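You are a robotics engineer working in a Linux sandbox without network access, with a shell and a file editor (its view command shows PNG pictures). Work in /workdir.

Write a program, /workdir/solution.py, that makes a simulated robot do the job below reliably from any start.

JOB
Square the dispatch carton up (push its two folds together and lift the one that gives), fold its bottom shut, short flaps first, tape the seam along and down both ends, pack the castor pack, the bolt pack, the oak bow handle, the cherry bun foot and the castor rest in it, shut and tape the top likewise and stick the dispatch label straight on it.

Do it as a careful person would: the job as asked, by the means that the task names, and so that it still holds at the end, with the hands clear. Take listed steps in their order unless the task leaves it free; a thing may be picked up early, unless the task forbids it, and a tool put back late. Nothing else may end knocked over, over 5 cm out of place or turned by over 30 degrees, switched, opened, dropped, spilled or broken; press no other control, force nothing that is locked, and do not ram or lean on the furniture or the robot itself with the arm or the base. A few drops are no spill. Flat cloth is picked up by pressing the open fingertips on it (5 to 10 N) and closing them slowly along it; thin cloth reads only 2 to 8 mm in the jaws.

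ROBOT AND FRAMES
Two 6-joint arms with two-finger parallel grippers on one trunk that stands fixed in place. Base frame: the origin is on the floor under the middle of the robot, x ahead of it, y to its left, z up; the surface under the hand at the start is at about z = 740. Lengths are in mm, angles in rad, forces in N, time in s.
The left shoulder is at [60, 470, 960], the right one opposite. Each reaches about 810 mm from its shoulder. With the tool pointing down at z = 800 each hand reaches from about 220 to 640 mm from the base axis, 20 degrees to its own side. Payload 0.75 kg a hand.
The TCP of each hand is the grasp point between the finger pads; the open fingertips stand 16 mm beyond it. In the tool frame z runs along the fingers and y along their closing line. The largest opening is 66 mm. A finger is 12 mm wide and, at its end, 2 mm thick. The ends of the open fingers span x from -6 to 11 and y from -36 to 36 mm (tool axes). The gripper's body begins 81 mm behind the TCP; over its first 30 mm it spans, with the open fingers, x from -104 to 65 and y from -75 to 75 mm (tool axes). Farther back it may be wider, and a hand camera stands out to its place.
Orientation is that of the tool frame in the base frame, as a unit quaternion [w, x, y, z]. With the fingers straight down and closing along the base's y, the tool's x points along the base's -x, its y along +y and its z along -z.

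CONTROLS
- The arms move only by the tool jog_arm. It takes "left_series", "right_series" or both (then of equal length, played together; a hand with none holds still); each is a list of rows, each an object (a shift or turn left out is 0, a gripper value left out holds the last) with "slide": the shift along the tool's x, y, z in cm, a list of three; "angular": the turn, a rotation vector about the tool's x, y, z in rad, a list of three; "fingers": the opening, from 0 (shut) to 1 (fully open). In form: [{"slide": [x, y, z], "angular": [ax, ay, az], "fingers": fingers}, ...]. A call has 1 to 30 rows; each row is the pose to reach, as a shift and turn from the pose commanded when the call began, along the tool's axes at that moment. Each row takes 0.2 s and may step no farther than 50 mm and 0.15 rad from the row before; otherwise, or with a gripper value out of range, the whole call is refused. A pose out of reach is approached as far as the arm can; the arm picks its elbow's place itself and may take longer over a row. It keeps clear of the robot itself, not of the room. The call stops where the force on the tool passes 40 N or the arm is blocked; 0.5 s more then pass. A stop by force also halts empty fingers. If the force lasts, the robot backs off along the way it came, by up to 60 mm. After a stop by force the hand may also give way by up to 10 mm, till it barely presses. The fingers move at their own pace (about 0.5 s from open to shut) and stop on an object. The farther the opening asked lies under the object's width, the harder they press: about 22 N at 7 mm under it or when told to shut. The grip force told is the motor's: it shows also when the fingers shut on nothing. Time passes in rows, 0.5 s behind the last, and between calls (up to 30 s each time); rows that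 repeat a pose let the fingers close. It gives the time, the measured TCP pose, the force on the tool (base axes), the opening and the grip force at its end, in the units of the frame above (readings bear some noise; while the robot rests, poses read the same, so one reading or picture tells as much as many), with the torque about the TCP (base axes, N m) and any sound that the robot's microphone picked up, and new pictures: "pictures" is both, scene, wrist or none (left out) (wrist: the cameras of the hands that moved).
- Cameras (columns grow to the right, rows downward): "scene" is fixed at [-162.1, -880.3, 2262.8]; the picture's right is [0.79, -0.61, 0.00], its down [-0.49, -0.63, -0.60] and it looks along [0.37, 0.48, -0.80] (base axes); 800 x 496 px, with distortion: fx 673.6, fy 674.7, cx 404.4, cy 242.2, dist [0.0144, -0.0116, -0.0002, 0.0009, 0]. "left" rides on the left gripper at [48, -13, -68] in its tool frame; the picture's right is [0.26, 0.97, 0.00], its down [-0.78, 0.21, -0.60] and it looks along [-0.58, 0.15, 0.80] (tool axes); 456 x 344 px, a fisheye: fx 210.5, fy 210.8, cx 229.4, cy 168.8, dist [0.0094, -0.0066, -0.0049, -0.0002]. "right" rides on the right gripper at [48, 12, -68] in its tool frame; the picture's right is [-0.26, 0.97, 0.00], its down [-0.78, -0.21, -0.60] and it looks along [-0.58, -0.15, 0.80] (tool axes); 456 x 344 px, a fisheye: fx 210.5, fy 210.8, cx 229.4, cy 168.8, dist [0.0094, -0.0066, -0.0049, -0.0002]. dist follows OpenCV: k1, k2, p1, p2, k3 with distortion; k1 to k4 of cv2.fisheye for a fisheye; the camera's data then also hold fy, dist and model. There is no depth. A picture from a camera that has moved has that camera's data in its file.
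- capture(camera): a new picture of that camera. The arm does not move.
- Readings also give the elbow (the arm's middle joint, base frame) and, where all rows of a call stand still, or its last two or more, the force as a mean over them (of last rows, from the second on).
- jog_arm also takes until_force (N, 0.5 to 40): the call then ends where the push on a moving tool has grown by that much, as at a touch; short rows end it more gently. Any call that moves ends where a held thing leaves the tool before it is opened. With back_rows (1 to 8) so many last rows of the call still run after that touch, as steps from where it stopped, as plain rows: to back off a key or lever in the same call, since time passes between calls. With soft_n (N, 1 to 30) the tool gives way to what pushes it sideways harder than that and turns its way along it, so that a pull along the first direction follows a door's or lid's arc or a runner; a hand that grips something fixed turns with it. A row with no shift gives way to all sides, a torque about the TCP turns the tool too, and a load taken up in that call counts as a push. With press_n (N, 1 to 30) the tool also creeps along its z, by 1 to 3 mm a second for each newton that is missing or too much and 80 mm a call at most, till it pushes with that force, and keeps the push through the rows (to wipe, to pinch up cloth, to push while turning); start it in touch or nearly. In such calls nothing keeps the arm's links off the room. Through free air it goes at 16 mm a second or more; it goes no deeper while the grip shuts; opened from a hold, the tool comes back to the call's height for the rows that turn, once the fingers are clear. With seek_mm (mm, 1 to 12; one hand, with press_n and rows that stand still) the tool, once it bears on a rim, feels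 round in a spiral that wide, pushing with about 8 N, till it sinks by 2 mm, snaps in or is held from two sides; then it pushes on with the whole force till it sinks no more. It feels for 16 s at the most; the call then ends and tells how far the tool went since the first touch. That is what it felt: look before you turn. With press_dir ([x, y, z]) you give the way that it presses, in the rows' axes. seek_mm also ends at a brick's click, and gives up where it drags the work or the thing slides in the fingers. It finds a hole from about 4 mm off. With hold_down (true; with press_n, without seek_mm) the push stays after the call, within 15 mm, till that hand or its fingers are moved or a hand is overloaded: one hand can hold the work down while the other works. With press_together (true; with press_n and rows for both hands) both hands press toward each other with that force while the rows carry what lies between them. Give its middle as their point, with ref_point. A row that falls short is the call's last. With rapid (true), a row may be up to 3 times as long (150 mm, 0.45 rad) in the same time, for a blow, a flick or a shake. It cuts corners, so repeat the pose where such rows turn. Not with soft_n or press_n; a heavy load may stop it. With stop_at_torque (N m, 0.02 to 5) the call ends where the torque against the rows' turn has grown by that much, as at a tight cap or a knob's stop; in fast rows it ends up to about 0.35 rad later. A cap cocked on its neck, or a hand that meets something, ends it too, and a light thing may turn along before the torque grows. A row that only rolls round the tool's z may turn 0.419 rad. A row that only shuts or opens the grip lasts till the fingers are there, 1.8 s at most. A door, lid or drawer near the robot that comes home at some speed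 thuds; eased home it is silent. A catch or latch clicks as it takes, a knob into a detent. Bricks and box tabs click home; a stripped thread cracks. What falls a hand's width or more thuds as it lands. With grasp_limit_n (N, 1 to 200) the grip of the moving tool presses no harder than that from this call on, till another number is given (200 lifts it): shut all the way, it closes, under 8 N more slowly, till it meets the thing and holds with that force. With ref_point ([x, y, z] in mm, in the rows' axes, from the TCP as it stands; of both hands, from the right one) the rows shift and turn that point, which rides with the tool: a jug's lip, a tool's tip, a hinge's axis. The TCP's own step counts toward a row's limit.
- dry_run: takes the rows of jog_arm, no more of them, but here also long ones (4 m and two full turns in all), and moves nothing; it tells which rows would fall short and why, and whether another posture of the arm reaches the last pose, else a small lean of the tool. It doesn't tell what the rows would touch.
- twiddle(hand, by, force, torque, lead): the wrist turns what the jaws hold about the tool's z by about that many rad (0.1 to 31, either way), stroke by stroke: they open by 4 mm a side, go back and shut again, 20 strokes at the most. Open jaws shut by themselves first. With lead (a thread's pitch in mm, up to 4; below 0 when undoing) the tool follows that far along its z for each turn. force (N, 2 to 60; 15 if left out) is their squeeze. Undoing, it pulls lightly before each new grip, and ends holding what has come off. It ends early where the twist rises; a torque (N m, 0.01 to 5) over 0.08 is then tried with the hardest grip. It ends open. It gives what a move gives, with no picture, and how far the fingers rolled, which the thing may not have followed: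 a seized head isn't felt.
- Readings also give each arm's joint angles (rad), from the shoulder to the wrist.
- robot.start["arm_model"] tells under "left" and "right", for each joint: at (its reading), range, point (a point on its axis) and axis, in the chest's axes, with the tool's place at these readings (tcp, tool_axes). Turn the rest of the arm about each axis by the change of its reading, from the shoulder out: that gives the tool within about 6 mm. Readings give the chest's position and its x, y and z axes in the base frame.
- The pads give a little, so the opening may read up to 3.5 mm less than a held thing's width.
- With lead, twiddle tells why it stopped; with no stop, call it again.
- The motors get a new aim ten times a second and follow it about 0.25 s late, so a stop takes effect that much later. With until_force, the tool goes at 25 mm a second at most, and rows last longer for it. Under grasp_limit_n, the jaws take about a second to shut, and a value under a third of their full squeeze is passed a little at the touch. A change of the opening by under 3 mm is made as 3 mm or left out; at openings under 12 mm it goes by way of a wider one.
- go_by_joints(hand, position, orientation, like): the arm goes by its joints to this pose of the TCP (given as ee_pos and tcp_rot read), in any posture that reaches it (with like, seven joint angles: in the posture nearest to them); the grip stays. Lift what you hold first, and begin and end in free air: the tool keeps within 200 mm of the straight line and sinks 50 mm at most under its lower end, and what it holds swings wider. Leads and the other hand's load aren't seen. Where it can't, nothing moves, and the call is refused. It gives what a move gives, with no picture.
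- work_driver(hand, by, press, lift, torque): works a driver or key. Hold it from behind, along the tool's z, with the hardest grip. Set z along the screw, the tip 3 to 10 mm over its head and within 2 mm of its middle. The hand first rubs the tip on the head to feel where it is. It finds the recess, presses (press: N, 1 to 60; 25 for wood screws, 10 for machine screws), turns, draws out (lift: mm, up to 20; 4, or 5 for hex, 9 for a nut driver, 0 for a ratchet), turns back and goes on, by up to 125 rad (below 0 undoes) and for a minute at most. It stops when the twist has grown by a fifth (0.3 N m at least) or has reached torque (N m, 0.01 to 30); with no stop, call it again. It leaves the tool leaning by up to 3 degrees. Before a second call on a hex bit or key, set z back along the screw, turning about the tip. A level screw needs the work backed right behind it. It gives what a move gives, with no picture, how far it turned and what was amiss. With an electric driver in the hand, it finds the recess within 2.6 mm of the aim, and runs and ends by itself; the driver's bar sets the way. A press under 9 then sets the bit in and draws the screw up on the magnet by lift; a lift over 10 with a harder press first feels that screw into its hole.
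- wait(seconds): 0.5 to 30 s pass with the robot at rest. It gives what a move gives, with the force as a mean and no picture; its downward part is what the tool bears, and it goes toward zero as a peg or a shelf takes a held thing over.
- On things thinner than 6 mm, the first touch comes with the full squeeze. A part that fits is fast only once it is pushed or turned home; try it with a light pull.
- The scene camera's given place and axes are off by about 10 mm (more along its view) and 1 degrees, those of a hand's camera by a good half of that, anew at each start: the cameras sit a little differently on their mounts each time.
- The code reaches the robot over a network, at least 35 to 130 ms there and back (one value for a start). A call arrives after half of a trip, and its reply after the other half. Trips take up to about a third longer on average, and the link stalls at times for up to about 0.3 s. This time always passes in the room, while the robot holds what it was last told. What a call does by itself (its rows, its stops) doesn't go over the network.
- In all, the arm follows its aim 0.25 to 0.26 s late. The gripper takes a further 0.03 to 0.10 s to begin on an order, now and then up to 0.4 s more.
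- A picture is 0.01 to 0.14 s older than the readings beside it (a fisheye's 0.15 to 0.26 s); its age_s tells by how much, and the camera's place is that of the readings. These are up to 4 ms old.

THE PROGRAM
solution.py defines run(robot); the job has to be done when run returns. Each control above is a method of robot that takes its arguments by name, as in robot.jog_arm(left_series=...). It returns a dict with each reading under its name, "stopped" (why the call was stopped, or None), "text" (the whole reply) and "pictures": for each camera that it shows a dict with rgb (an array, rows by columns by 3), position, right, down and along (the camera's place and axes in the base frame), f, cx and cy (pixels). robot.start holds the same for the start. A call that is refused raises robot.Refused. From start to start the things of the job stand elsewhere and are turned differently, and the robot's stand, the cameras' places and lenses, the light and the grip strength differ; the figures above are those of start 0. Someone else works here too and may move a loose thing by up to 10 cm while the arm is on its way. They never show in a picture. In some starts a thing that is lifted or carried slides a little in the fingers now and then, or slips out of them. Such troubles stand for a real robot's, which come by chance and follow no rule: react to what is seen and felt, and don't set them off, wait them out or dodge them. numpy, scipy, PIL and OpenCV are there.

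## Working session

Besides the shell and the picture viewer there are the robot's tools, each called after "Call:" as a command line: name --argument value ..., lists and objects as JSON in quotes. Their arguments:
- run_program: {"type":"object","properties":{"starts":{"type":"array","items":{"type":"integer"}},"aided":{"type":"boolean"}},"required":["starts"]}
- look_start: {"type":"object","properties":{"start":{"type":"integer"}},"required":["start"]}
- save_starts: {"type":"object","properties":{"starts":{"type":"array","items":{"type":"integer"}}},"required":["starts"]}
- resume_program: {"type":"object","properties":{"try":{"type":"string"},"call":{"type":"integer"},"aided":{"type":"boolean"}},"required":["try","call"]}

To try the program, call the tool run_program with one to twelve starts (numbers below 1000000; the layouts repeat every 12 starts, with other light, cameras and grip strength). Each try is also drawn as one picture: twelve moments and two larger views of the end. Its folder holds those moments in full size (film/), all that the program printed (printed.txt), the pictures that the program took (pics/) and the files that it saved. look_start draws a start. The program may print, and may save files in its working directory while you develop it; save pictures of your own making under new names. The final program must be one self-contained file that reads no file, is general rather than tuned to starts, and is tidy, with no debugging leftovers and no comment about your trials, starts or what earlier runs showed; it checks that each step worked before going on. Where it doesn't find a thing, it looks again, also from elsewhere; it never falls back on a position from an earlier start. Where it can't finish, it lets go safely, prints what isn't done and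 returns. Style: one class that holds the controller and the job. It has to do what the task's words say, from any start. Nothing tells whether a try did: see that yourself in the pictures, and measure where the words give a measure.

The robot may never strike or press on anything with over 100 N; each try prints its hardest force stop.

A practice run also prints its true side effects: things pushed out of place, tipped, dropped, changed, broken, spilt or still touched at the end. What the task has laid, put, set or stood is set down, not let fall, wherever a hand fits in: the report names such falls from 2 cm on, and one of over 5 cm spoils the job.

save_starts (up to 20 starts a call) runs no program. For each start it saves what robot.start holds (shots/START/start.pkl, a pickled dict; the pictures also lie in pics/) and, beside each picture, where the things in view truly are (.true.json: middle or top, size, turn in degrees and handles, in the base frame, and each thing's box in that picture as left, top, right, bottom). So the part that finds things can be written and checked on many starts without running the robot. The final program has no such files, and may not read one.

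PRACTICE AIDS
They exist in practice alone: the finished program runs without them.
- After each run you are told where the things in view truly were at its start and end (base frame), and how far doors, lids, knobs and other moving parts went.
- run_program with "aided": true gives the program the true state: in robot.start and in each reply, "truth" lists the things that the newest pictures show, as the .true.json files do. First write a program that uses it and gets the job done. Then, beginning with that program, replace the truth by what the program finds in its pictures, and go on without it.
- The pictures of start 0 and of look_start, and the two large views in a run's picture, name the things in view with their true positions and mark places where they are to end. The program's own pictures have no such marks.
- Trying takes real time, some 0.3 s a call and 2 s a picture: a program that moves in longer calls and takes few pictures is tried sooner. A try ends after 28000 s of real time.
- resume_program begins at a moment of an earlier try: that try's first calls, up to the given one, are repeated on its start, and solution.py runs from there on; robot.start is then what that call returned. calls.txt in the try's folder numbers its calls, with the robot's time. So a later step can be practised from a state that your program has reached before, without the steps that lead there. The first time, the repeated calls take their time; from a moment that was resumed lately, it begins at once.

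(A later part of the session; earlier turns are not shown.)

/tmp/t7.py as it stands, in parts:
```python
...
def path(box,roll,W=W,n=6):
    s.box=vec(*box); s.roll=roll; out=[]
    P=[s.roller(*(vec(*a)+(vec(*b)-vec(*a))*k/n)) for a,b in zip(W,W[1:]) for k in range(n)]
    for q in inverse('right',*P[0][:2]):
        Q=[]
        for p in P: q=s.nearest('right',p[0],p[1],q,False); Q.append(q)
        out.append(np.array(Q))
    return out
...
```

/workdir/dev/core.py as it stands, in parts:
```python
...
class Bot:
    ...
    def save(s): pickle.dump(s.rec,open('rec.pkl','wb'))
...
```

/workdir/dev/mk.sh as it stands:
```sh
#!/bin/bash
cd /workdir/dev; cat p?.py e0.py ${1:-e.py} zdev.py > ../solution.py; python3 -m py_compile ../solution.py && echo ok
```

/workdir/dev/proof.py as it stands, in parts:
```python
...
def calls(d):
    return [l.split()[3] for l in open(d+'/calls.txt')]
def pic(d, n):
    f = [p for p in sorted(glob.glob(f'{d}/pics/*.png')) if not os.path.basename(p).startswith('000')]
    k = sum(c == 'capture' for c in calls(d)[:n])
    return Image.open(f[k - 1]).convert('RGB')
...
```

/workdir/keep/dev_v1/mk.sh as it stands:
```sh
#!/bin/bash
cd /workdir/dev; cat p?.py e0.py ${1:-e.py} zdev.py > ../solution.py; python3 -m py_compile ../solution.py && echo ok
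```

View /tmp/pa.png

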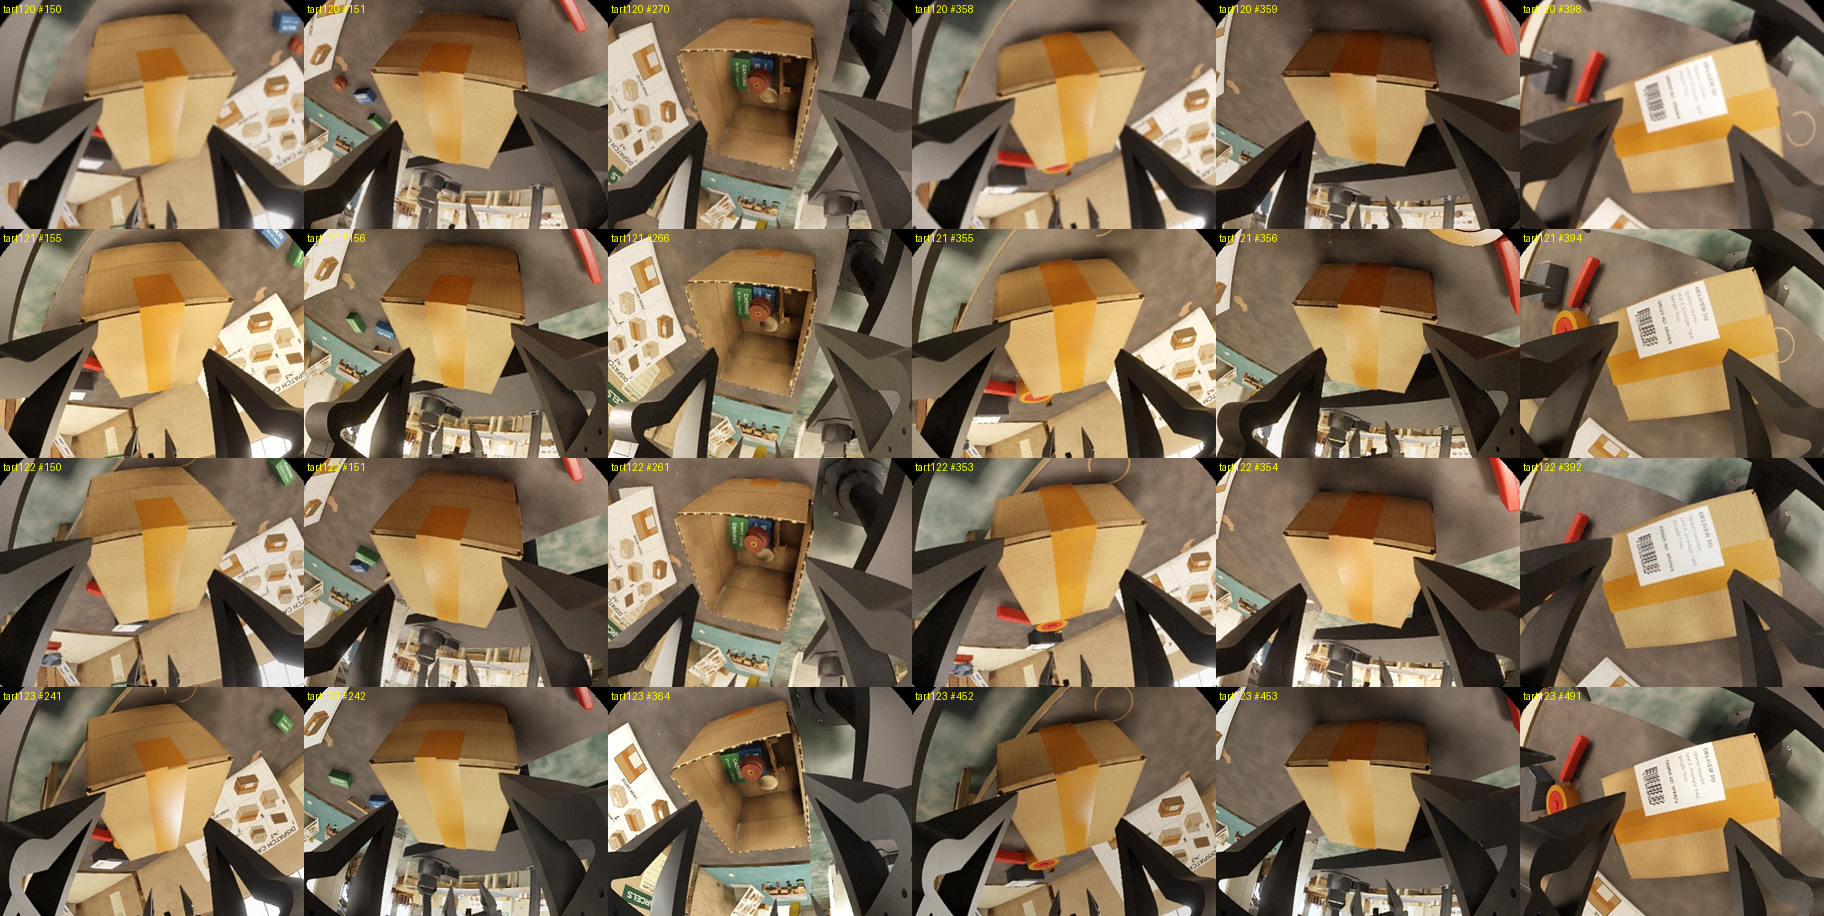

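View /tmp/pb.png

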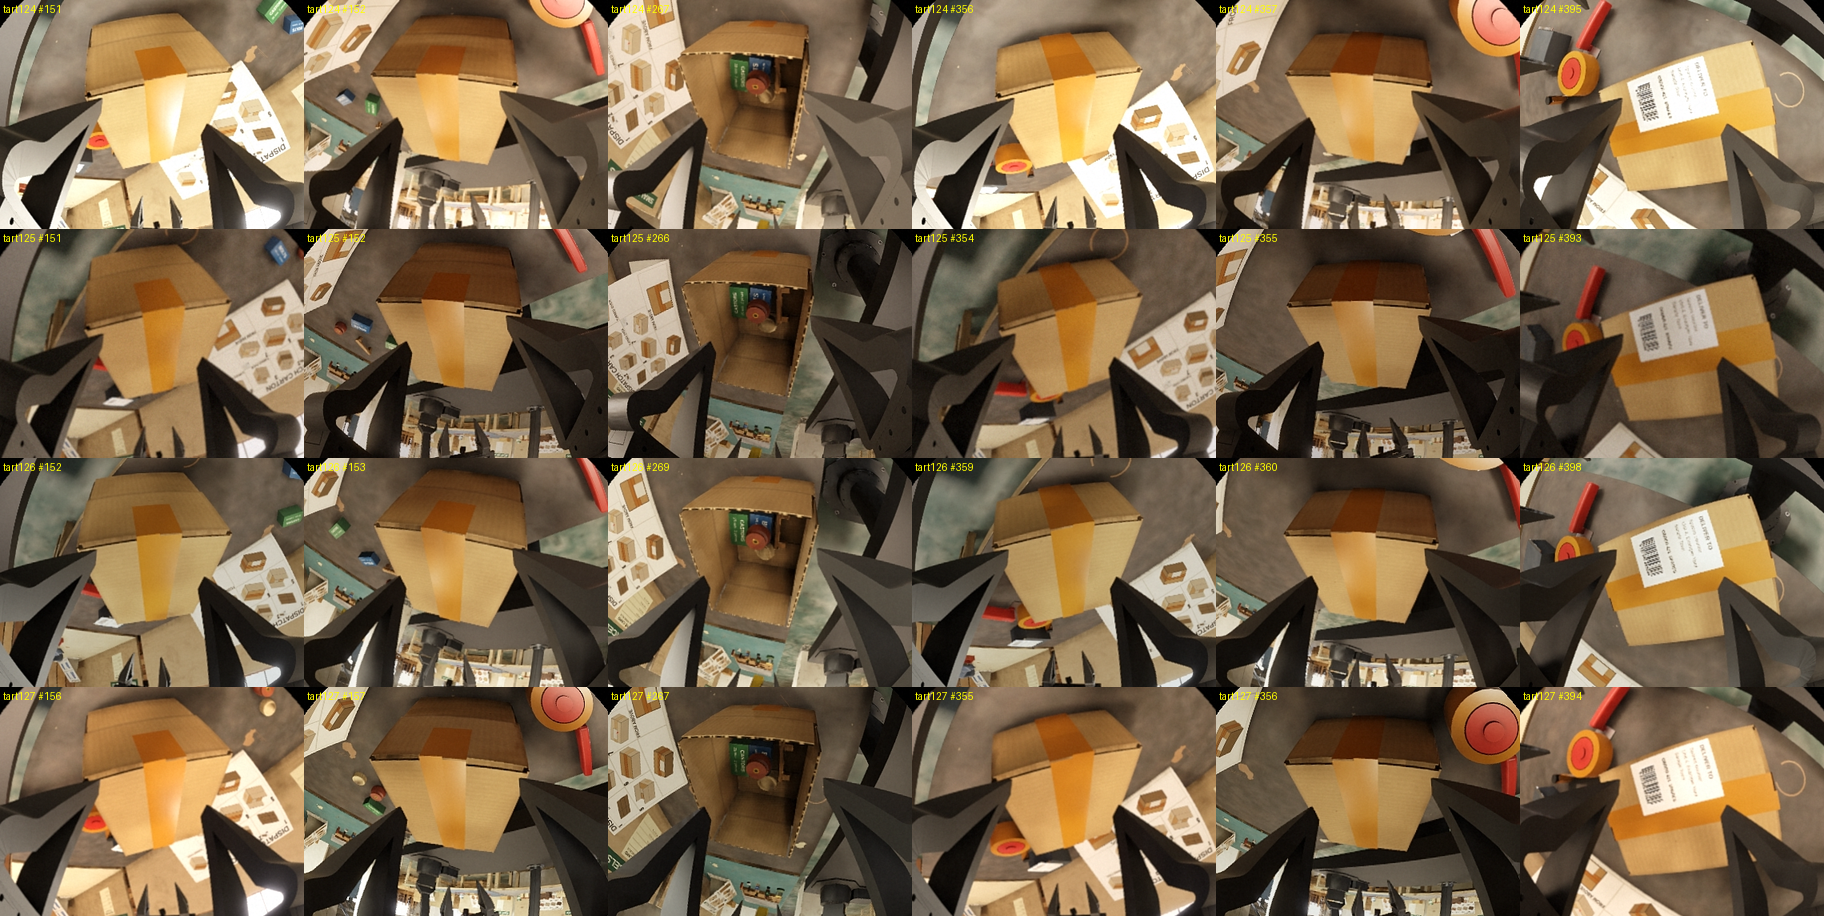

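View /tmp/pc.png

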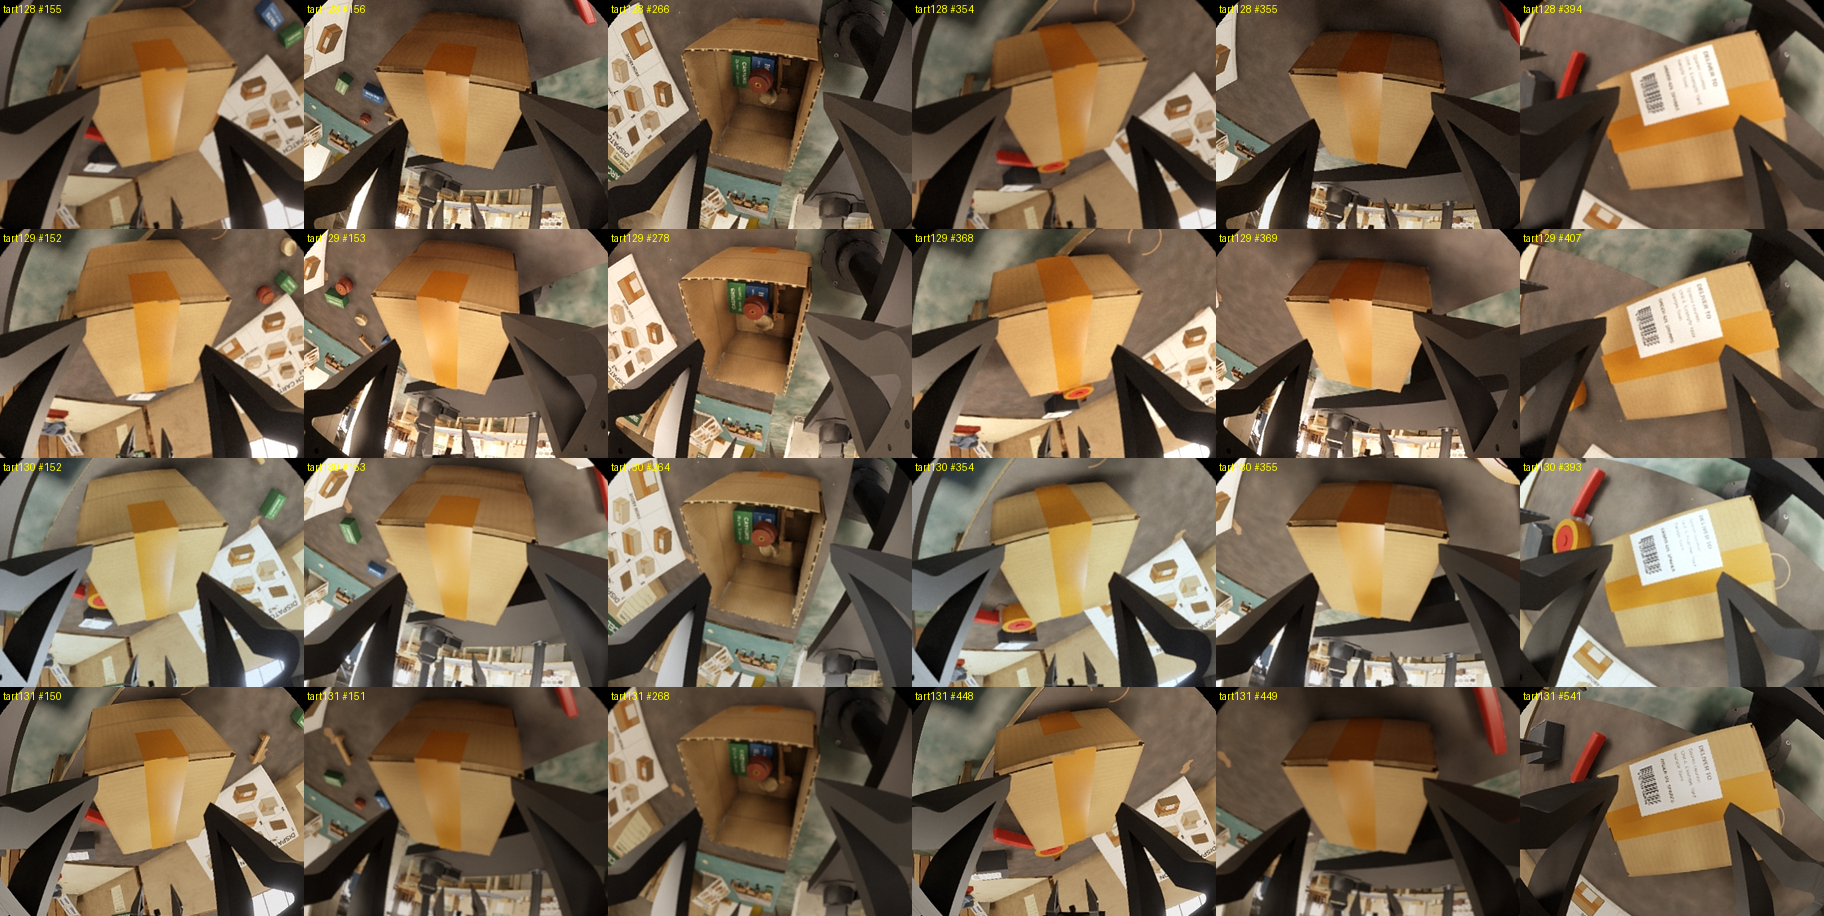

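```bash
cd /workdir && python3 - <<'E'
import sys,re; sys.path.insert(0,'dev')
import proof
from PIL import Image, ImageDraw
d='runs/118_start131'
c=proof.calls(d); s=''.join({'capture':'c','jog_arm':'j','wait':'w'}.get(k,'o') for k in c)
ms=[m for m in re.finditer(r'cc[jo]{1,3}cc[jo]{1,3}c[jo]', s) if m.start()>430]
print([(m.start()+1,m.group()) for m in ms])
ns=[]
for m in ms[:2]: ns+=[m.start()+i+1 for i,k in enumerate(m.group()) if k=='c'][2:]
M=Image.new('RGB',(456*3,344*2))
for k,n in enumerate(ns):
    im=proof.pic(d,n); ImageDraw.Draw(im).text((3,3),str(n),fill=(255,255,0)); M.paste(im,(k%3*456,k//3*344))
M.save('/tmp/q.png')
E
cat dev/p5.py
```

```text
[(445, 'ccjccjcj'), (499, 'ccjccjcj')]
    # ------------------------------------------------------------ taping

    def locate(self, cams, model, x, tint, span, turn):
        """Pose of a thing on the table within a span and a turn from x, and how well it fits."""
        if self.roll is not None:
            cams = [dict(cam, mask=cam["mask"] * ~fill(cam, self.solids, 5)) for cam in cams]
        if span > 40:
            x = search(cams, model, x, tint, span, np.arange(-turn, turn + 1, 8))
        x = search(cams, model, x, tint, 30, range(-8, 9, 4))
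        return fit(cams, model, x, tint, vec(20, 20, 10, 10)[:len(x)], (8, 4, 3), 5)

    def find_thing(self, name, model, tint, places, least=0.65):
        """Look for a thing of the table's right part at one place after the other."""
        for x, y in places:
            eye = vec(np.clip(x - 40, 330, 500), y, 1090)
            cams = self.peek(vec(x, y, TABLE + 40), {"right": eye}, 18)
            spot, share = max((self.locate(cams, model, vec(x + ahead, y, 0), tint, 120, 48)
                               for ahead in (-70, 70)), key=lambda found: found[1])
            self.P('   find', name, spot, share)
            if share > least:
                return spot
        raise Trouble(f"the {name} was not found")

    def find_gun(self):
        return self.find_thing("tape gun", gun_solids, TAN, ((450, -350), (540, -330), (380, -400), (480, -480)))

    def gun_ways(self, gun):
        """The poses that grip the lying gun's handle and raise it. Held level it would droop in a
        weak grip, so its nose stays on the table till it points well down."""
        def ways(turn):
            C, back = Rz(gun[2] + turn), max(0, gun[0] - 450)
            return [(vec(*gun[:2], TABLE) + C @ vec(-back * pitch / 50, 0, 186 * sind(pitch) + 23 * cosd(pitch) + up),
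                     C @ leaning(0, 33 - pitch, 180)) for pitch, up in [*((p, 0) for p in range(0, 51, 5)), (50, 100)]]

        def merit(turn):
            _, q, margin = self.posture("right", ways(turn)[::-1])
            return min(0.1, margin) - abs(turn) / 1000 - (q is None or q[4] < 0)

        return ways(max(range(-16, 9, 4), key=merit))

    def take_gun(self):
        h, gun = "right", self.find_gun()
        ways = self.gun_ways(gun)
        self.swing({h: [(ways[0][0] + 130 * Z - 30 * X, ways[0][1], 48), *ways]}, hold=1)
        for up in (68, 0):
            seen, share = self.locate([self.sight(h)], gun_solids, gun, TAN, 30, 0)
            self.P('   near', seen - gun, share)
            if share < 0.45 or norm(seen[:2] - gun[:2]) > 15:
                raise Trouble("the tape gun is not where it was")
            if up:
                gun, ways = seen, self.gun_ways(seen)
            p, R = ways[0]
            self.move({h: [(p + up * (Z - X / 3), R)]}, step=20)
        self.grip({h: 0}, 4)
        if abs(self.width(h) - HANDLE) > 5:
            self.grip({h: 48})
            raise Trouble("the tape gun's handle was missed")
        self.gun_rest, self.gun_park = self.gun_rest or (p - 5 * X, R), ways[-1]
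        self.load[h] = (5.5, R.T @ Rz(gun[2]) @ vec(55, 20, 0))
        self.hold_gun_at(GUN_GRIP)
        self.move({h: ways[1:]}, step=15)
        self.measure_gun()

    @staticmethod
    def gun_in_tool(x):
        """Place and axes of the gripped gun: x tells how far it has slid ahead and across, its
        angle to the fingers, and how far it has rocked and rolled between their pads."""
        A = Ry(x[2]) @ np.column_stack([Z, -Y, X]) @ Rz(x[3]) @ Rx(x[4])
        return A @ vec(x[0], 0, x[1]), A

    def hold_gun_at(self, x):
        p, A = self.gun_in_tool(x)
        self.gun, self.gun_grip = (p + A @ ROLLER, A), x
        self.contact["right"], self.carried["right"] = self.gun[0], p + GUN_OUTLINE @ A.T

    def measure_gun(self, pressed=False):
        """See by its handle and the hub of its roll how the gun sits in the fingers, in which it slides
        and swivels; tells where on the carton the roller is. While pressed it also rocks in the pads."""
        def model(x):
            p, A = self.gun_in_tool(x)
            return [p + HUB @ A.T, p + STOCK @ A.T]

        if self.width("right") < HANDLE / 2:
            raise Trouble("the tape gun has slipped out")
        cam, x, best = self.seat(self.look("right")), self.gun_grip, 0.6
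        cam["mask"] = lens_circle(cam) * (np.indices(cam["rgb"].shape[:2])[0] < cam["cy"] + 40)
        for ahead, swivel, rock in ((0, 0, 0), (0, 0, 7), (0, 0, -7), (0, 0, 12), (0, -10, 0), (0, 10, 0), (12, 0, 0),
                                    (0, -20, 0), (0, 20, 0)):
            seen, share = fit([cam], model, self.gun_grip + (ahead, 0, swivel, rock, 0), RED,
                              vec(1, 0.5, 5, 2, 2 if abs(rock) > 5 else 0.1), (16, 8, 4), 3)
            if share > best:
                x, best = seen, share
            if best > 0.85:
                break
        if not pressed:
            self.hold_gun_at(np.r_[x[:4], 0])
        elif x is self.gun_grip:
            raise Trouble("the tape gun is wrenched in the hand")
        elif abs(x[3] - self.gun_grip[3]) < 6:
            self.hold_gun_at(np.r_[x[:3], self.gun_grip[3:]])
        (p, R), (place, A) = self.pose("right"), self.gun_in_tool(x)
        self.P('   in hand', x, '%.2f' % best, self.on_box(p + R @ (place + A @ ROLLER))); self.showgun('measured')
        return self.on_box(p + R @ (place + A @ ROLLER))

    def put_gun_back(self):
        h, (p, R) = "right", self.gun_rest
        self.stand_aside("left")
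        self.swing({h: [(vec(p[0], min(p[1], -365), TABLE + 230), R), (p, R)]}, hold=1)
        self.measure_gun()
        self.move({h: [(p + 40 * Z, R)]}, step=20)
        self.move({h: [(p, R)]}, step=8)
        self.forget_load(h)
        self.grip({h: 0}, 2)
        self.grip({h: 50})
        self.gun_rest = None
        self.move({h: [(p + 40 * Z - 14 * X, R), (p + 150 * Z - 30 * X, R)]}, step=20)

    def roller(self, along, up, lean, push=(0, 0), across=0):
        """The gun with its roller over the seam; it leans forward and pushes (along, up)."""
        roller, A = self.gun
        S = Rz(self.box[2])
        R = S @ Rz(180) @ Ry(-lean) @ np.column_stack([-Z, X, -Y]) @ A.T
        p = vec(*self.box[:2], TABLE) + S @ vec(along, across, self.rim + up)
        return p - R @ roller, R, 0, S @ vec(push[0], 0, push[1])

    def roll_gun(self, *ways, step=10, across=0):
        self.move({"right": [self.roller(*way, across=across) for way in ways]}, step=step)
        self.showgun(ways[-1][:3])

    def start_tape(self):
        """Roll up the first end, ever harder till the tape is heard to unwind. The gun points at
        the wall, so that the push does not rock it in the fingers."""
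        for push, across in ((5, -2), (8, -6), (10, 4)):
            self.roll_gun((-153, -52, -53), step=20, across=across)
            self.roll_gun((-135, -51, -53), (-135, -50, -53, (push, 1)), across=across)
            before = len(self.heard)
            self.roll_gun((-135, -43, -53, (push, 3)), (-135, -2, -53, (push, 3)), across=across)
            if "rip" in self.heard[before:]:
                self.roll_gun((-135, 7, -40, (push - 2, 3)), (-134, 14, -20, (2, 3)))
                return
            self.roll_gun((-155, -15, -45), across=across)
            self.measure_gun()
        raise Trouble("the tape did not take")

    def cut_tape(self):
        """Roll down the last end, where the push swivels the gun sideways, and lean it back onto
        its blade. The tape is cut when a snap is the last that is heard of it."""
        extra = np.clip(15 - 0.45 * self.now["right_finger_force"], 0, 6)   # a weak grip lets the gun give way
        low = 1.5 * extra - 50
        self.roll_gun((135, -12, 62, (-9 - extra, -2)), (135, low + 2, 62, (-9 - extra, -2)), across=-6 - extra)
        before = len(self.heard)
        for lean, push in ((52, 7), (48, 7), (44, 7), (40, 7), (36, 7), (44, 10), (50, 10), (40, 10), (34, 10),
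                           (44, 13), (52, 13), (40, 13)):
            if self.heard[-1] != "snap" or (push == 7 and len(self.heard) == before):
                self.roll_gun((135, low, lean, (-push - extra, -1)), across=-6 - extra)
        self.roll_gun((165, low, 35), (170, 20, 30), step=20)
        return self.heard[-1] == "snap"

    def tape(self):
        """Up one end, along the seam and down the other end, while the left hand holds the flaps."""
        def astride(up, push=0):
            return self.finger((45 + up / 5, 0, self.rim + 6 + up), leaning(180, 33), FULL_OPEN, (0, 0, -push))

        def aside(up, push=0):
            return self.finger((45, -62, self.rim + 4 + up), Rx(35) @ leaning(180, 25), 0, (0, 0, -push))

        def roll(*ways, step=10):
            self.roll_gun(*ways, step=step)
            return self.measure_gun(pressed=True)

        course = [self.roller(*way) for way in (
            (-185, -10, -40), (-135, -52, -53), (-120, 16, -5), (-60, 13, 20), (60, 13, 25), (140, -5, 62),
            (135, -48, 62), (170, 20, 30))]
        if abs(self.gun_grip[2] - 55) > 12 or self.posture("right", course)[2] < -0.03:
            raise Trouble("the tape gun sits badly in the hand")
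        self.swing({"left": [astride(85), astride(0), aside(0)]})
        self.move({"left": [astride(50)]})
        self.make_up("left")
        self.move({"left": [astride(30, 2), astride(0, 9), astride(0, 14)]}, step=10)
        self.P('   astride %.0f' % self.on_box(self.tip("left"))[2])
        if not -10 < self.on_box(self.tip("left"))[2] < 20:
            raise Trouble("the flaps could not be held down")
        self.expect(self.roll, self.upper, (90, 90))
        self.swing({"right": course})
        self.measure_gun()
        self.start_tape()
        for up in (17, 22, 27, 32):
            if roll((-124, up, -5, (2, 0)))[2] > 8:
                break
        if roll((-114, 13, 5, (2, -8)), (-95, 13, 15, (2, -14)), (-65, 13, 20, (2, -14)))[0] < -110:
            raise Trouble("the roller has caught on the carton's edge")
        self.move({"left": [astride(0), astride(20), aside(25), aside(5)]}, step=20)
        self.move({"left": [aside(0, 4), aside(0, 15)]}, step=10)
        roll((0, 13, 22, (2, -14)), (20, 13, 23, (2, -14)), step=15)
        roll((60, 13, 25, (2, -13)), (100, 13, 35, (2, -11)), step=15)
        self.roll_gun((114, 13, 48, (2, -7)), (126, 12, 56, (2, -5)), (135, 4, 62, (1, -4)))
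        for lead in (0, 8, 16, 24, 32):
            if roll((136 + lead, -9, 62, (-1, -3)))[2] < -5:
                break
        cut = self.cut_tape()
        self.trim["left"] = np.zeros(6)
        self.move({"left": [aside(0), aside(30), aside(120)]}, step=25)
        if not cut:
            raise Trouble("the tape was not cut")

    def bare_spots(self):
        """How many spots along the seam and down both ends show in a picture, but not the tape's colour."""
        def model(x):
            return carton(np.r_[x, 0], self.roll, self.bends)

        self.find_box()
        S, top = Rz(self.box[2]), vec(*self.box[:2], TABLE + self.rim)
        cams = self.peek(top - 60 * Z, {h: top + S @ vec(235 * SIDE[h], 40, 130) for h in HANDS}, 10)
        cams += self.peek(top, {"left": top + S @ vec(50, 40, 220)})
        spots = [(along, 0, BOARD) for along in range(-85, 86, 17)]
        spots = vec(*spots, *((side * (LENGTH / 2 + BOARD), 0, -down) for side in (-1, 1) for down in (14, 23, 32)))
        glow = np.full(len(spots), np.nan)
        for cam in cams:
            x, share = fit([cam], model, self.box, TAN, vec(8, 8, 3), (12, 6, 3))
            S, top = Rz(x[2]), vec(*x[:2], TABLE + self.rim)
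            uv = project(cam, top + (spots[:, None] + np.outer((-45, -8, 8, 45), Y)) @ S.T)
            red, blue = (sample(tinted(cam["rgb"], tint), uv) for tint in (X, Z))
            colour = (red - blue) / (red + blue + 1)
            faces = (spots[:, 2] > 0) | (spots[:, 0] * ((cam["p"] - top) @ S[:, 0]) > LENGTH ** 2 / 3)
            seen = faces & (sample(cam["mask"], uv, 0) > 0).all(1)
            glow = np.fmax(glow, np.where(seen, colour[:, 1:3].min(1) - colour[:, ::3].mean(1), np.nan))
            self.P('   view', x - self.box, '%.2f' % share)
        self.P('   glow', (glow * 100).round())
        return int(np.sum(glow < 0.08))
```

View /tmp/q.png

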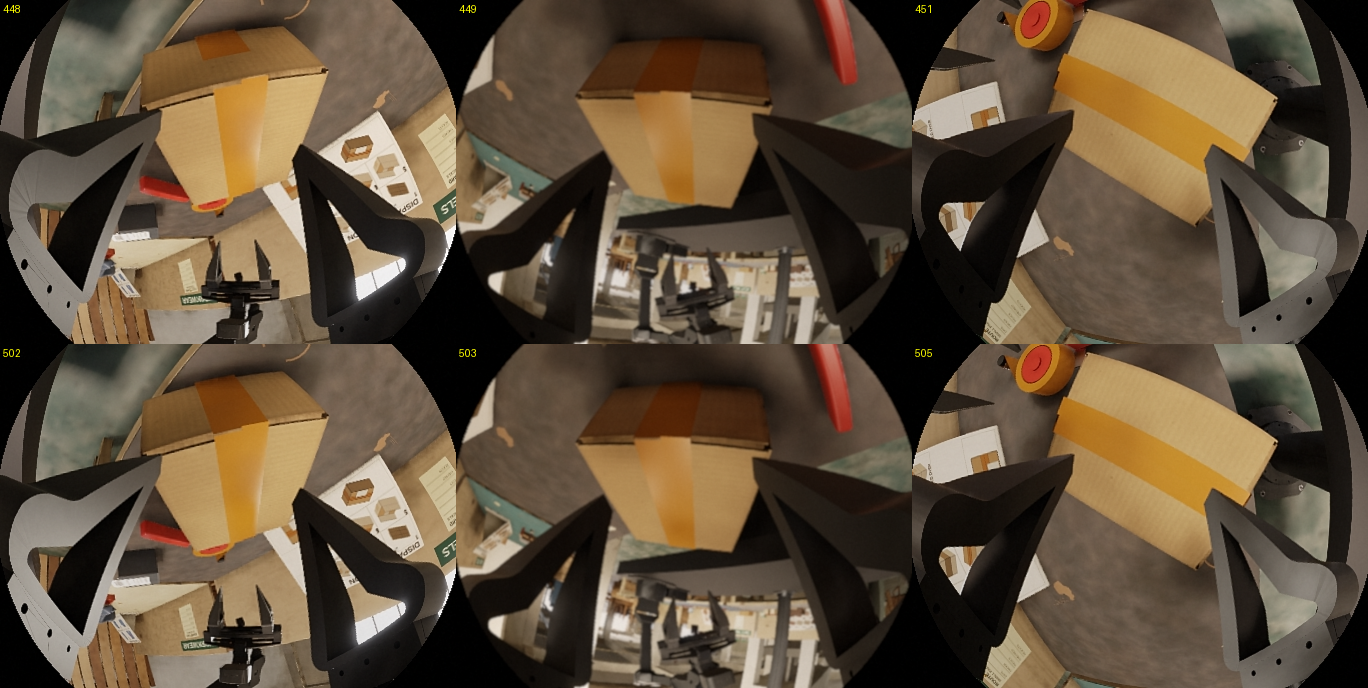

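```bash
cd /workdir && sh dev/mk.sh && dev/mall 3
```

```text
ok
3 real 15 s, sim 680 s
```

Call:
run_program --starts '[123,131]' --aided true

```text
start 123: the program ran to its end; ended at 834 s after 441 calls; force stops 0; side effects: none; picture: runs/119_start123/film.png
truly, at the start (base frame, mm): dispatch carton middle [491.0, 16.0, 742.0], turned -111.0 degrees; castor pack middle [647.0, 286.0, 757.0], turned -155.0 degrees; dispatch carton inside top [449.0, 32.0, 828.0], turned -111.0 degrees; bolt pack middle [469.0, 291.0, 755.0], turned 47.0 degrees; oak bow handle middle [533.0, 409.0, 755.0], turned 169.0 degrees; cherry bun foot middle [372.0, 220.0, 759.0], turned -95.0 degrees; castor rest middle [377.0, 318.0, 749.0], turned 26.0 degrees; dispatch label middle [580.0, -527.0, 815.0], turned -94.0 degrees; dispatch carton back bottom flap middle [342.0, -108.0, 752.0], turned to 0.0 degrees (shut 90.0, open 0.0); dispatch carton left bottom flap middle [420.0, 81.0, 749.0], turned to 0.0 degrees (shut 90.0, open 0.0); dispatch carton back wall middle [429.0, -142.0, 752.0], turned to 178.0 degrees (shut 90.0, open 0.0); dispatch carton front bottom flap middle [403.0, 50.0, 742.0], turned to 0.0 degrees (shut 90.0, open 0.0); dispatch carton left wall middle [503.0, 49.0, 749.0], turned to 2.0 degrees (shut 90.0, open 0.0); dispatch carton back top flap middle [517.0, -176.0, 752.0], turned to 0.0 degrees (shut 90.0, open 0.0); dispatch carton front top flap middle [578.0, -18.0, 742.0], turned to 0.0 degrees (shut 90.0, open 0.0); dispatch carton left top flap middle [587.0, 16.0, 749.0], turned to 0.0 degrees (shut 90.0, open 0.0)
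truly, at the end (base frame, mm): dispatch carton middle [477.0, -28.0, 792.0], turned -40.0 degrees; castor pack middle [462.0, -52.0, 764.0], turned 136.0 degrees; dispatch label middle [580.0, -527.0, 815.0], turned -94.0 degrees; dispatch carton back top flap middle [390.0, -137.0, 869.0], turned to 53.4 degrees (shut 90.0, open 0.0); dispatch carton right top flap middle [482.0, -147.0, 840.0], turned to 88.4 degrees (shut 90.0, open 0.0); red tape gun middle [544.0, -363.0, 769.0], turned -5.0 degrees; dispatch carton right wall middle [516.0, -174.0, 792.0], turned to 88.8 degrees (shut 90.0, open 0.0); label feeder middle [606.0, -528.0, 777.0], turned -94.0 degrees; dispatch carton back wall middle [368.0, -163.0, 792.0], turned to 91.2 degrees (shut 90.0, open 0.0); dispatch carton front top flap middle [455.0, -55.0, 869.0], turned to 53.3 degrees (shut 90.0, open 0.0); dispatch carton right bottom flap middle [482.0, -147.0, 745.0], turned to 89.7 degrees (shut 90.0, open 0.0); dispatch carton left top flap middle [363.0, -45.0, 840.0], turned to 88.4 degrees (shut 90.0, open 0.0)
truly, parts that move: dispatch carton back bottom flap turns from 90 (shut) to 0 (open) degrees: 0 at the start, -1.5 to 90.3 on the way, 90 at the end; dispatch carton left bottom flap turns from 90 (shut) to 0 (open) degrees: 0 at the start, 0 to 148 on the way, 89.7 at the end; dispatch carton back wall turns from 90 (shut) to 0 (open) degrees: 178 at the start, 45 to 178 on the way, 91.2 at the end; dispatch carton front bottom flap turns from 90 (shut) to 0 (open) degrees: 0 at the start, -1.4 to 90.3 on the way, 90 at the end; dispatch carton left wall turns from 90 (shut) to 0 (open) degrees: 2 at the start, 2 to 135 on the way, 88.8 at the end; dispatch carton back top flap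 turns from 90 (shut) to 0 (open) degrees: 0 at the start, -1.5 to 90.3 on the way, 53.4 at the end; dispatch carton front top flap turns from 90 (shut) to 0 (open) degrees: 0 at the start, -1.2 to 90.3 on the way, 53.3 at the end; dispatch carton left top flap turns from 90 (shut) to 0 (open) degrees: 0 at the start, 0 to 147.1 on the way, 88.4 at the end
Setback at 484 s: the castor rest is not where it was.
Setback at 634 s: the right hand cannot reach [ 669. -291.  896.].
Setback at 690 s: the right hand cannot reach [ 669. -289.  875.].
Setback at 747 s: the right arm cannot turn far enough at [ 670. -290.  874.].
Setback at 803 s: the right hand cannot reach [ 672. -294.  895.].
Not done: stopped because the right hand cannot reach [ 672. -294.  895.]; still to do: tape the top, label it.

start 131: the program ran to its end; ended at 949 s after 493 calls; force stops 0; side effects: none; picture: runs/119_start131/film.png
truly, at the start (base frame, mm): castor pack middle [684.0, 342.0, 757.0], turned -152.0 degrees; dispatch carton inside top [430.0, 19.0, 828.0], turned -102.0 degrees; bolt pack middle [466.0, 283.0, 755.0], turned -44.0 degrees; oak bow handle middle [673.0, 146.0, 755.0], turned -48.0 degrees; cherry bun foot middle [538.0, 418.0, 759.0], turned 165.0 degrees; castor rest middle [366.0, 281.0, 749.0], turned -48.0 degrees; dispatch label middle [444.0, -547.0, 815.0], turned -63.0 degrees; dispatch carton back bottom flap middle [347.0, -138.0, 752.0], turned to 0.0 degrees (shut 90.0, open 0.0); dispatch carton front bottom flap middle [382.0, 29.0, 742.0], turned to 0.0 degrees (shut 90.0, open 0.0); dispatch carton left bottom flap middle [393.0, 62.0, 749.0], turned to 0.0 degrees (shut 90.0, open 0.0); dispatch carton back wall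 middle [439.0, -157.0, 752.0], turned to 178.0 degrees (shut 90.0, open 0.0); dispatch carton left wall middle [481.0, 44.0, 749.0], turned to 2.0 degrees (shut 90.0, open 0.0); dispatch carton back top flap middle [531.0, -176.0, 752.0], turned to 0.0 degrees (shut 90.0, open 0.0); dispatch carton front top flap middle [566.0, -10.0, 742.0], turned to 0.0 degrees (shut 90.0, open 0.0); dispatch carton left top flap middle [569.0, 25.0, 749.0], turned to 0.0 degrees (shut 90.0, open 0.0)
truly, at the end (base frame, mm): dispatch carton middle [476.0, 9.0, 792.0], turned -46.0 degrees; dispatch label middle [389.0, -85.0, 845.0], turned 45.0 degrees; dispatch carton back top flap middle [385.0, -85.0, 843.0], turned to 90.2 degrees (shut 90.0, open 0.0); dispatch carton front top flap middle [445.0, -21.0, 843.0], turned to 90.2 degrees (shut 90.0, open 0.0); dispatch carton left top flap middle [361.0, 4.0, 839.0], turned to 89.9 degrees (shut 90.0, open 0.0); dispatch carton right top flap middle [470.0, -110.0, 839.0], turned to 89.9 degrees (shut 90.0, open 0.0); dispatch carton back wall middle [354.0, -115.0, 792.0], turned to 91.2 degrees (shut 90.0, open 0.0); dispatch carton left wall middle [330.0, 34.0, 792.0], turned to 88.8 degrees (shut 90.0, open 0.0); dispatch carton right wall middle [500.0, -140.0, 792.0], turned to 88.8 degrees (shut 90.0, open 0.0); red tape gun middle [534.0, -313.0, 769.0], turned -9.0 degrees; label feeder middle [467.0, -536.0, 777.0], turned -63.0 degrees
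truly, parts that move: dispatch carton back bottom flap turns from 90 (shut) to 0 (open) degrees: 0 at the start, 0 to 90.3 on the way, 90 at the end; dispatch carton front bottom flap turns from 90 (shut) to 0 (open) degrees: 0 at the start, 0 to 90.3 on the way, 90 at the end; dispatch carton left bottom flap turns from 90 (shut) to 0 (open) degrees: 0 at the start, 0 to 147.6 on the way, 89.7 at the end; dispatch carton back wall turns from 90 (shut) to 0 (open) degrees: 178 at the start, 45 to 178 on the way, 91.2 at the end; dispatch carton left wall turns from 90 (shut) to 0 (open) degrees: 2 at the start, 2 to 135 on the way, 88.8 at the end; dispatch carton back top flap turns from 90 (shut) to 0 (open) degrees: 0 at the start, -1.5 to 90.3 on the way, 90.2 at the end; dispatch carton front top flap turns from 90 (shut) to 0 (open) degrees: 0 at the start, 0 to 90.3 on the way, 90.2 at the end; dispatch carton left top flap turns from 90 (shut) to 0 (open) degrees: 0 at the start, 0 to 147.1 on the way, 89.9 at the end
Setback at 672 s: the tape gun is wrenched in the hand.
Setback at 753 s: the tape gun is wrenched in the hand.
The carton is packed, taped and labelled.
```

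```bash
cd /workdir && cp keep/final_v5.py solution.py; awk '/fold_long_flaps/{c++} c>=1' runs/119_start123/log.txt | grep -E 'in hand|!!|fit|shift|seal|near|astride|\(-1[35]' | cut -c1-170 | sed -n '1,200p' | grep -vE 'near \[-?[0-9]\.' | awk '!/fit/ || NR%1==0' | tail -75
```

```text
   near [ 1.8  0.3 -0.1] 0.8766233766233766
   in hand [-0.4  9.1 48.7  1.3 -1.4] 0.91 [-321.6  152.2  -78.9]
   fit 111 [414.  -87.3 138.4  -0.7] q0.98 err [-1.  -2.8  0.4]
   astride 8
   in hand [-0.6 10.2 45.2  0.  -0.1] 0.89 [-181.6  -10.4   -0.8]
117 (-153, -52, -53) g45 tw-0.3 true [-149.   -6.  -43.] model [-153.   -3.  -47.] F [ 6.1  5.7 -5.1]
118 (-135, -50, -53) g45 tw1.3 true [-135.   -7.  -52.] model [-136.   -3.  -51.] F [-7.5 -2.  -4.7]
119 (-135, -2, -53) g45 tw4.6 true [-135.  -10.   -5.] model [-132.   -6.    5.] F [-4.8 -0.4 -6.3]
120 (-134, 14, -20) g44 tw0.7 true [-120.  -14.   19.] model [-122.   -6.   20.] F [-4.5 -5.  -2.4]
   in hand [ 2.9 10.2 43.9  0.7  0. ] 0.91 [-114.4   -7.4   12.3]
   in hand [ 2.   9.7 43.9  1.4 -0. ] 0.88 [-62.8   0.4  12.1]
   in hand [ 2.6  8.8 44.4  3.9  0. ] 0.94 [11.7  1.3 12.2]
   in hand [ 2.6  8.3 45.   5.3 -0. ] 0.88 [95.2  5.  13.5]
   in hand [ 1.6 10.4 44.7  0.2 -0.1] 0.93 [140.4   1.3 -11.8]
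   in hand [ 2.4 13.7 40.3 -4.9 -1.5] 0.93 [-443.6   86.1    8.1]
   fit 148 [416.1 -89.5 138.7  -0.7] q0.83 err [ 0.1 -2.  -0.3] [-0.1  0.3  0.2] [ 0.2 -2.  -1. ]
   fit 148 [415.8 -88.9 138.7  -0.4] q0.66 err [-0.2 -1.4 -0.3] [ 0.2 -0.   0.1] [-0.7 -0.9 -0.7]
[153] seal t=288.1 C[358, -152, 876] y-41 t90 a=88.8 babo=90 fbo=90 lbo=90 rbo=90 
   fit 162 [393.8 -13.9  90.2  -0.8] q0.93 err [-0.2 -4.4  0.2] [-0.1  1.8 -0.2] [-0.1 -0.5  0.1]
[162] shift t=306.7 C[307, -8, 876] y-90 t90 a=88.8 babo=90 fbo=90 lbo=90 rbo=90 
   fit 172 [394.7 -12.1  90.7  -1. ] q0.82 err [-86.3  -8.1  -1.3] [0.7 0.5 0.3] [-2.  -0.4  1.6]
   fit 172 [350.6 -14.1  90.6  -0.8] q0.68 err [-130.3  -10.1   -1.4] [1.3 4.3 0.7] [-2.2 -1.9  1.6]
   fit 182 [391.2 -12.9  89.3  -1.3] q0.93 err [ 0.7 -4.4  0.3] [0.4 0.6 0.2] [ 0.  -0.9 -0.2]
   fit 193 [390.9 -12.9  89.1  -2.2] q0.93 err [ 0.4 -4.4  0.1]
   fit 207 [391.3 -13.4  89.1  -2.2] q0.93 err [ 0.8 -4.9  0.1]
   fit 222 [390.  -14.8  90.2  -1.4] q0.93 err [-2.5 -4.8  0.2]
   fit 236 [391.6 -15.5  90.2  -1.4] q0.94 err [-2.4 -4.5  0.2]
  !! the castor rest is not where it was
   fit 251 [394.1 -14.3  89.1  -2. ] q0.84 err [ 0.1 -3.3 -0.9] [ 0.2  1.5 -0.1] [-2.5 -2.   1.3]
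   fit 262 [391.9 -15.8  90.4  -1.9] q0.92 err [-2.1 -4.8  0.4]
   fit 273 [392.9 -13.9  89.5  -1.8] q0.89 err [-1.1 -2.9 -0.5] [-0.2  1.4 -0.4] [-1.3 -1.9  1. ]
   fit 280 [392.8 -13.8  88.9  -1.8] q0.79 err [ 0.3 -2.8 -1.1] [0.6 0.8 0.2] [-2.2 -1.1  1.2]
   fit 289 [418.9 -87.1 138.2  -1.2] q0.83 err [-2.1 -3.6  0.2] [-0.   0.6  0.2] [-0.9 -1.  -0.6]
[289] shift t=570.3 C[478, -18, 792] y-42 t90 a=88.9 babo=90 lbo=90 lt=88 rt=88 
   fit 310 [414.5 -88.8 139.   -1.7] q0.65 err [-1.5 -1.8 -1. ] [0.9 0.8 0.1] [-2.  -4.1 -1.4]
   fit 310 [414.8 -88.9 139.3  -1.2] q0.45 err [-1.2 -1.9 -0.7] [0.7 0.4 0. ] [-1.9 -1.  -0.1]
   near [ 0.7 -0.1 -0.4] 0.8758169934640523
   near [ 0.1  0.5 -0.2] 0.84375
   in hand [ 4.   8.9 48.6  0.8 -1.6] 0.93 [-321.8  158.5    1.2]
   fit 322 [416.8 -90.3 139.4  -1.7] q0.97 err [ 0.8 -3.3 -0.6]
   astride 7
   in hand [ 4.8 10.5 40.8 -0.2 -0.1] 0.95 [-184.8  -24.6   -1.7]
  !! the right hand cannot reach [ 669. -291.  896.]
   fit 334 [418.6 -92.3 139.6  -1.7] q0.81 err [ 1.6 -2.8 -0.4]
   fit 334 [418.6 -91.9 139.8  -1.7] q0.92 err [ 1.6 -2.4 -0.2]
   in hand [ 4.7 10.9 39.3  0.7 -0. ] 0.97 [-427.6   82.3   79.9]
   near [ 2.5 -0.1 -0.7] 0.9140625
   in hand [ 1.   9.5 48.   1.7 -0.1] 0.87 [-307.   159.8   -0.2]
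   fit 354 [418.4 -92.2 139.7  -1.7] q0.95 err [ 1.4 -2.7 -0.3]
   astride 7
   in hand [ 2.1 10.2 43.5 -0.2 -0.1] 0.94 [-180.7  -17.2   -0.5]
  !! the right hand cannot reach [ 669. -289.  875.]
   fit 366 [419.3 -95.3 139.6  -1.7] q0.82 err [-0.2 -3.3 -0.4]
   fit 366 [419.3 -94.5 139.9  -1.7] q0.89 err [-0.2 -2.5 -0.1]
   in hand [ 2.4 11.2 39.4  0.9 -0. ] 0.98 [-420.9   80.8   81.9]
   near [ 1.4  1.9 -0.1] 0.869281045751634
   in hand [ 0.1  9.3 49.   1.2 -1.3] 0.90 [-309.   156.5    5.7]
   fit 386 [420.8 -95.2 139.8  -1.7] q0.97 err [ 1.3 -3.2 -0.2]
   astride 7
   in hand [ 0.  10.1 45.7 -0.  -0.1] 0.93 [-182.5  -12.4   -0.7]
  !! the right arm cannot turn far enough at [ 670. -290.  874.]
   fit 398 [420.7 -95.6 139.8  -1.7] q0.83 err [ 0.7 -2.6 -0.2]
   fit 398 [420.8 -94.9 140.   -1.7] q0.89 err [ 0.8 -1.9  0. ]
   in hand [ 0.4 11.4 39.6  0.6 -0. ] 0.96 [-410.7   84.8   81.7]
   near [ 0.4  2.2 -0.1] 0.8562091503267973
   in hand [ 2.7  8.7 48.3  0.8 -1.5] 0.96 [-304.4  158.4    0.3]
   fit 418 [419.4 -95.3 139.8  -1.6] q0.96 err [-0.6 -2.3 -0.2]
   astride 7
   in hand [ 3.3  9.9 42.4 -0.1 -0.1] 0.94 [-183.3  -20.1   -2.4]
  !! the right hand cannot reach [ 672. -294.  895.]
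Traceback run:1928 g:2079 seal:1876 insist:785 lay_tape:1863 tape:1485 start_tape:1433 roll_gun:1426 move:665 play:2071 play:606 nearest:565 Trouble('the right hand canno
   in hand [ 3.5 10.5 39.2  0.6 -0. ] 0.97 [-410.4   83.5   78.8]
```

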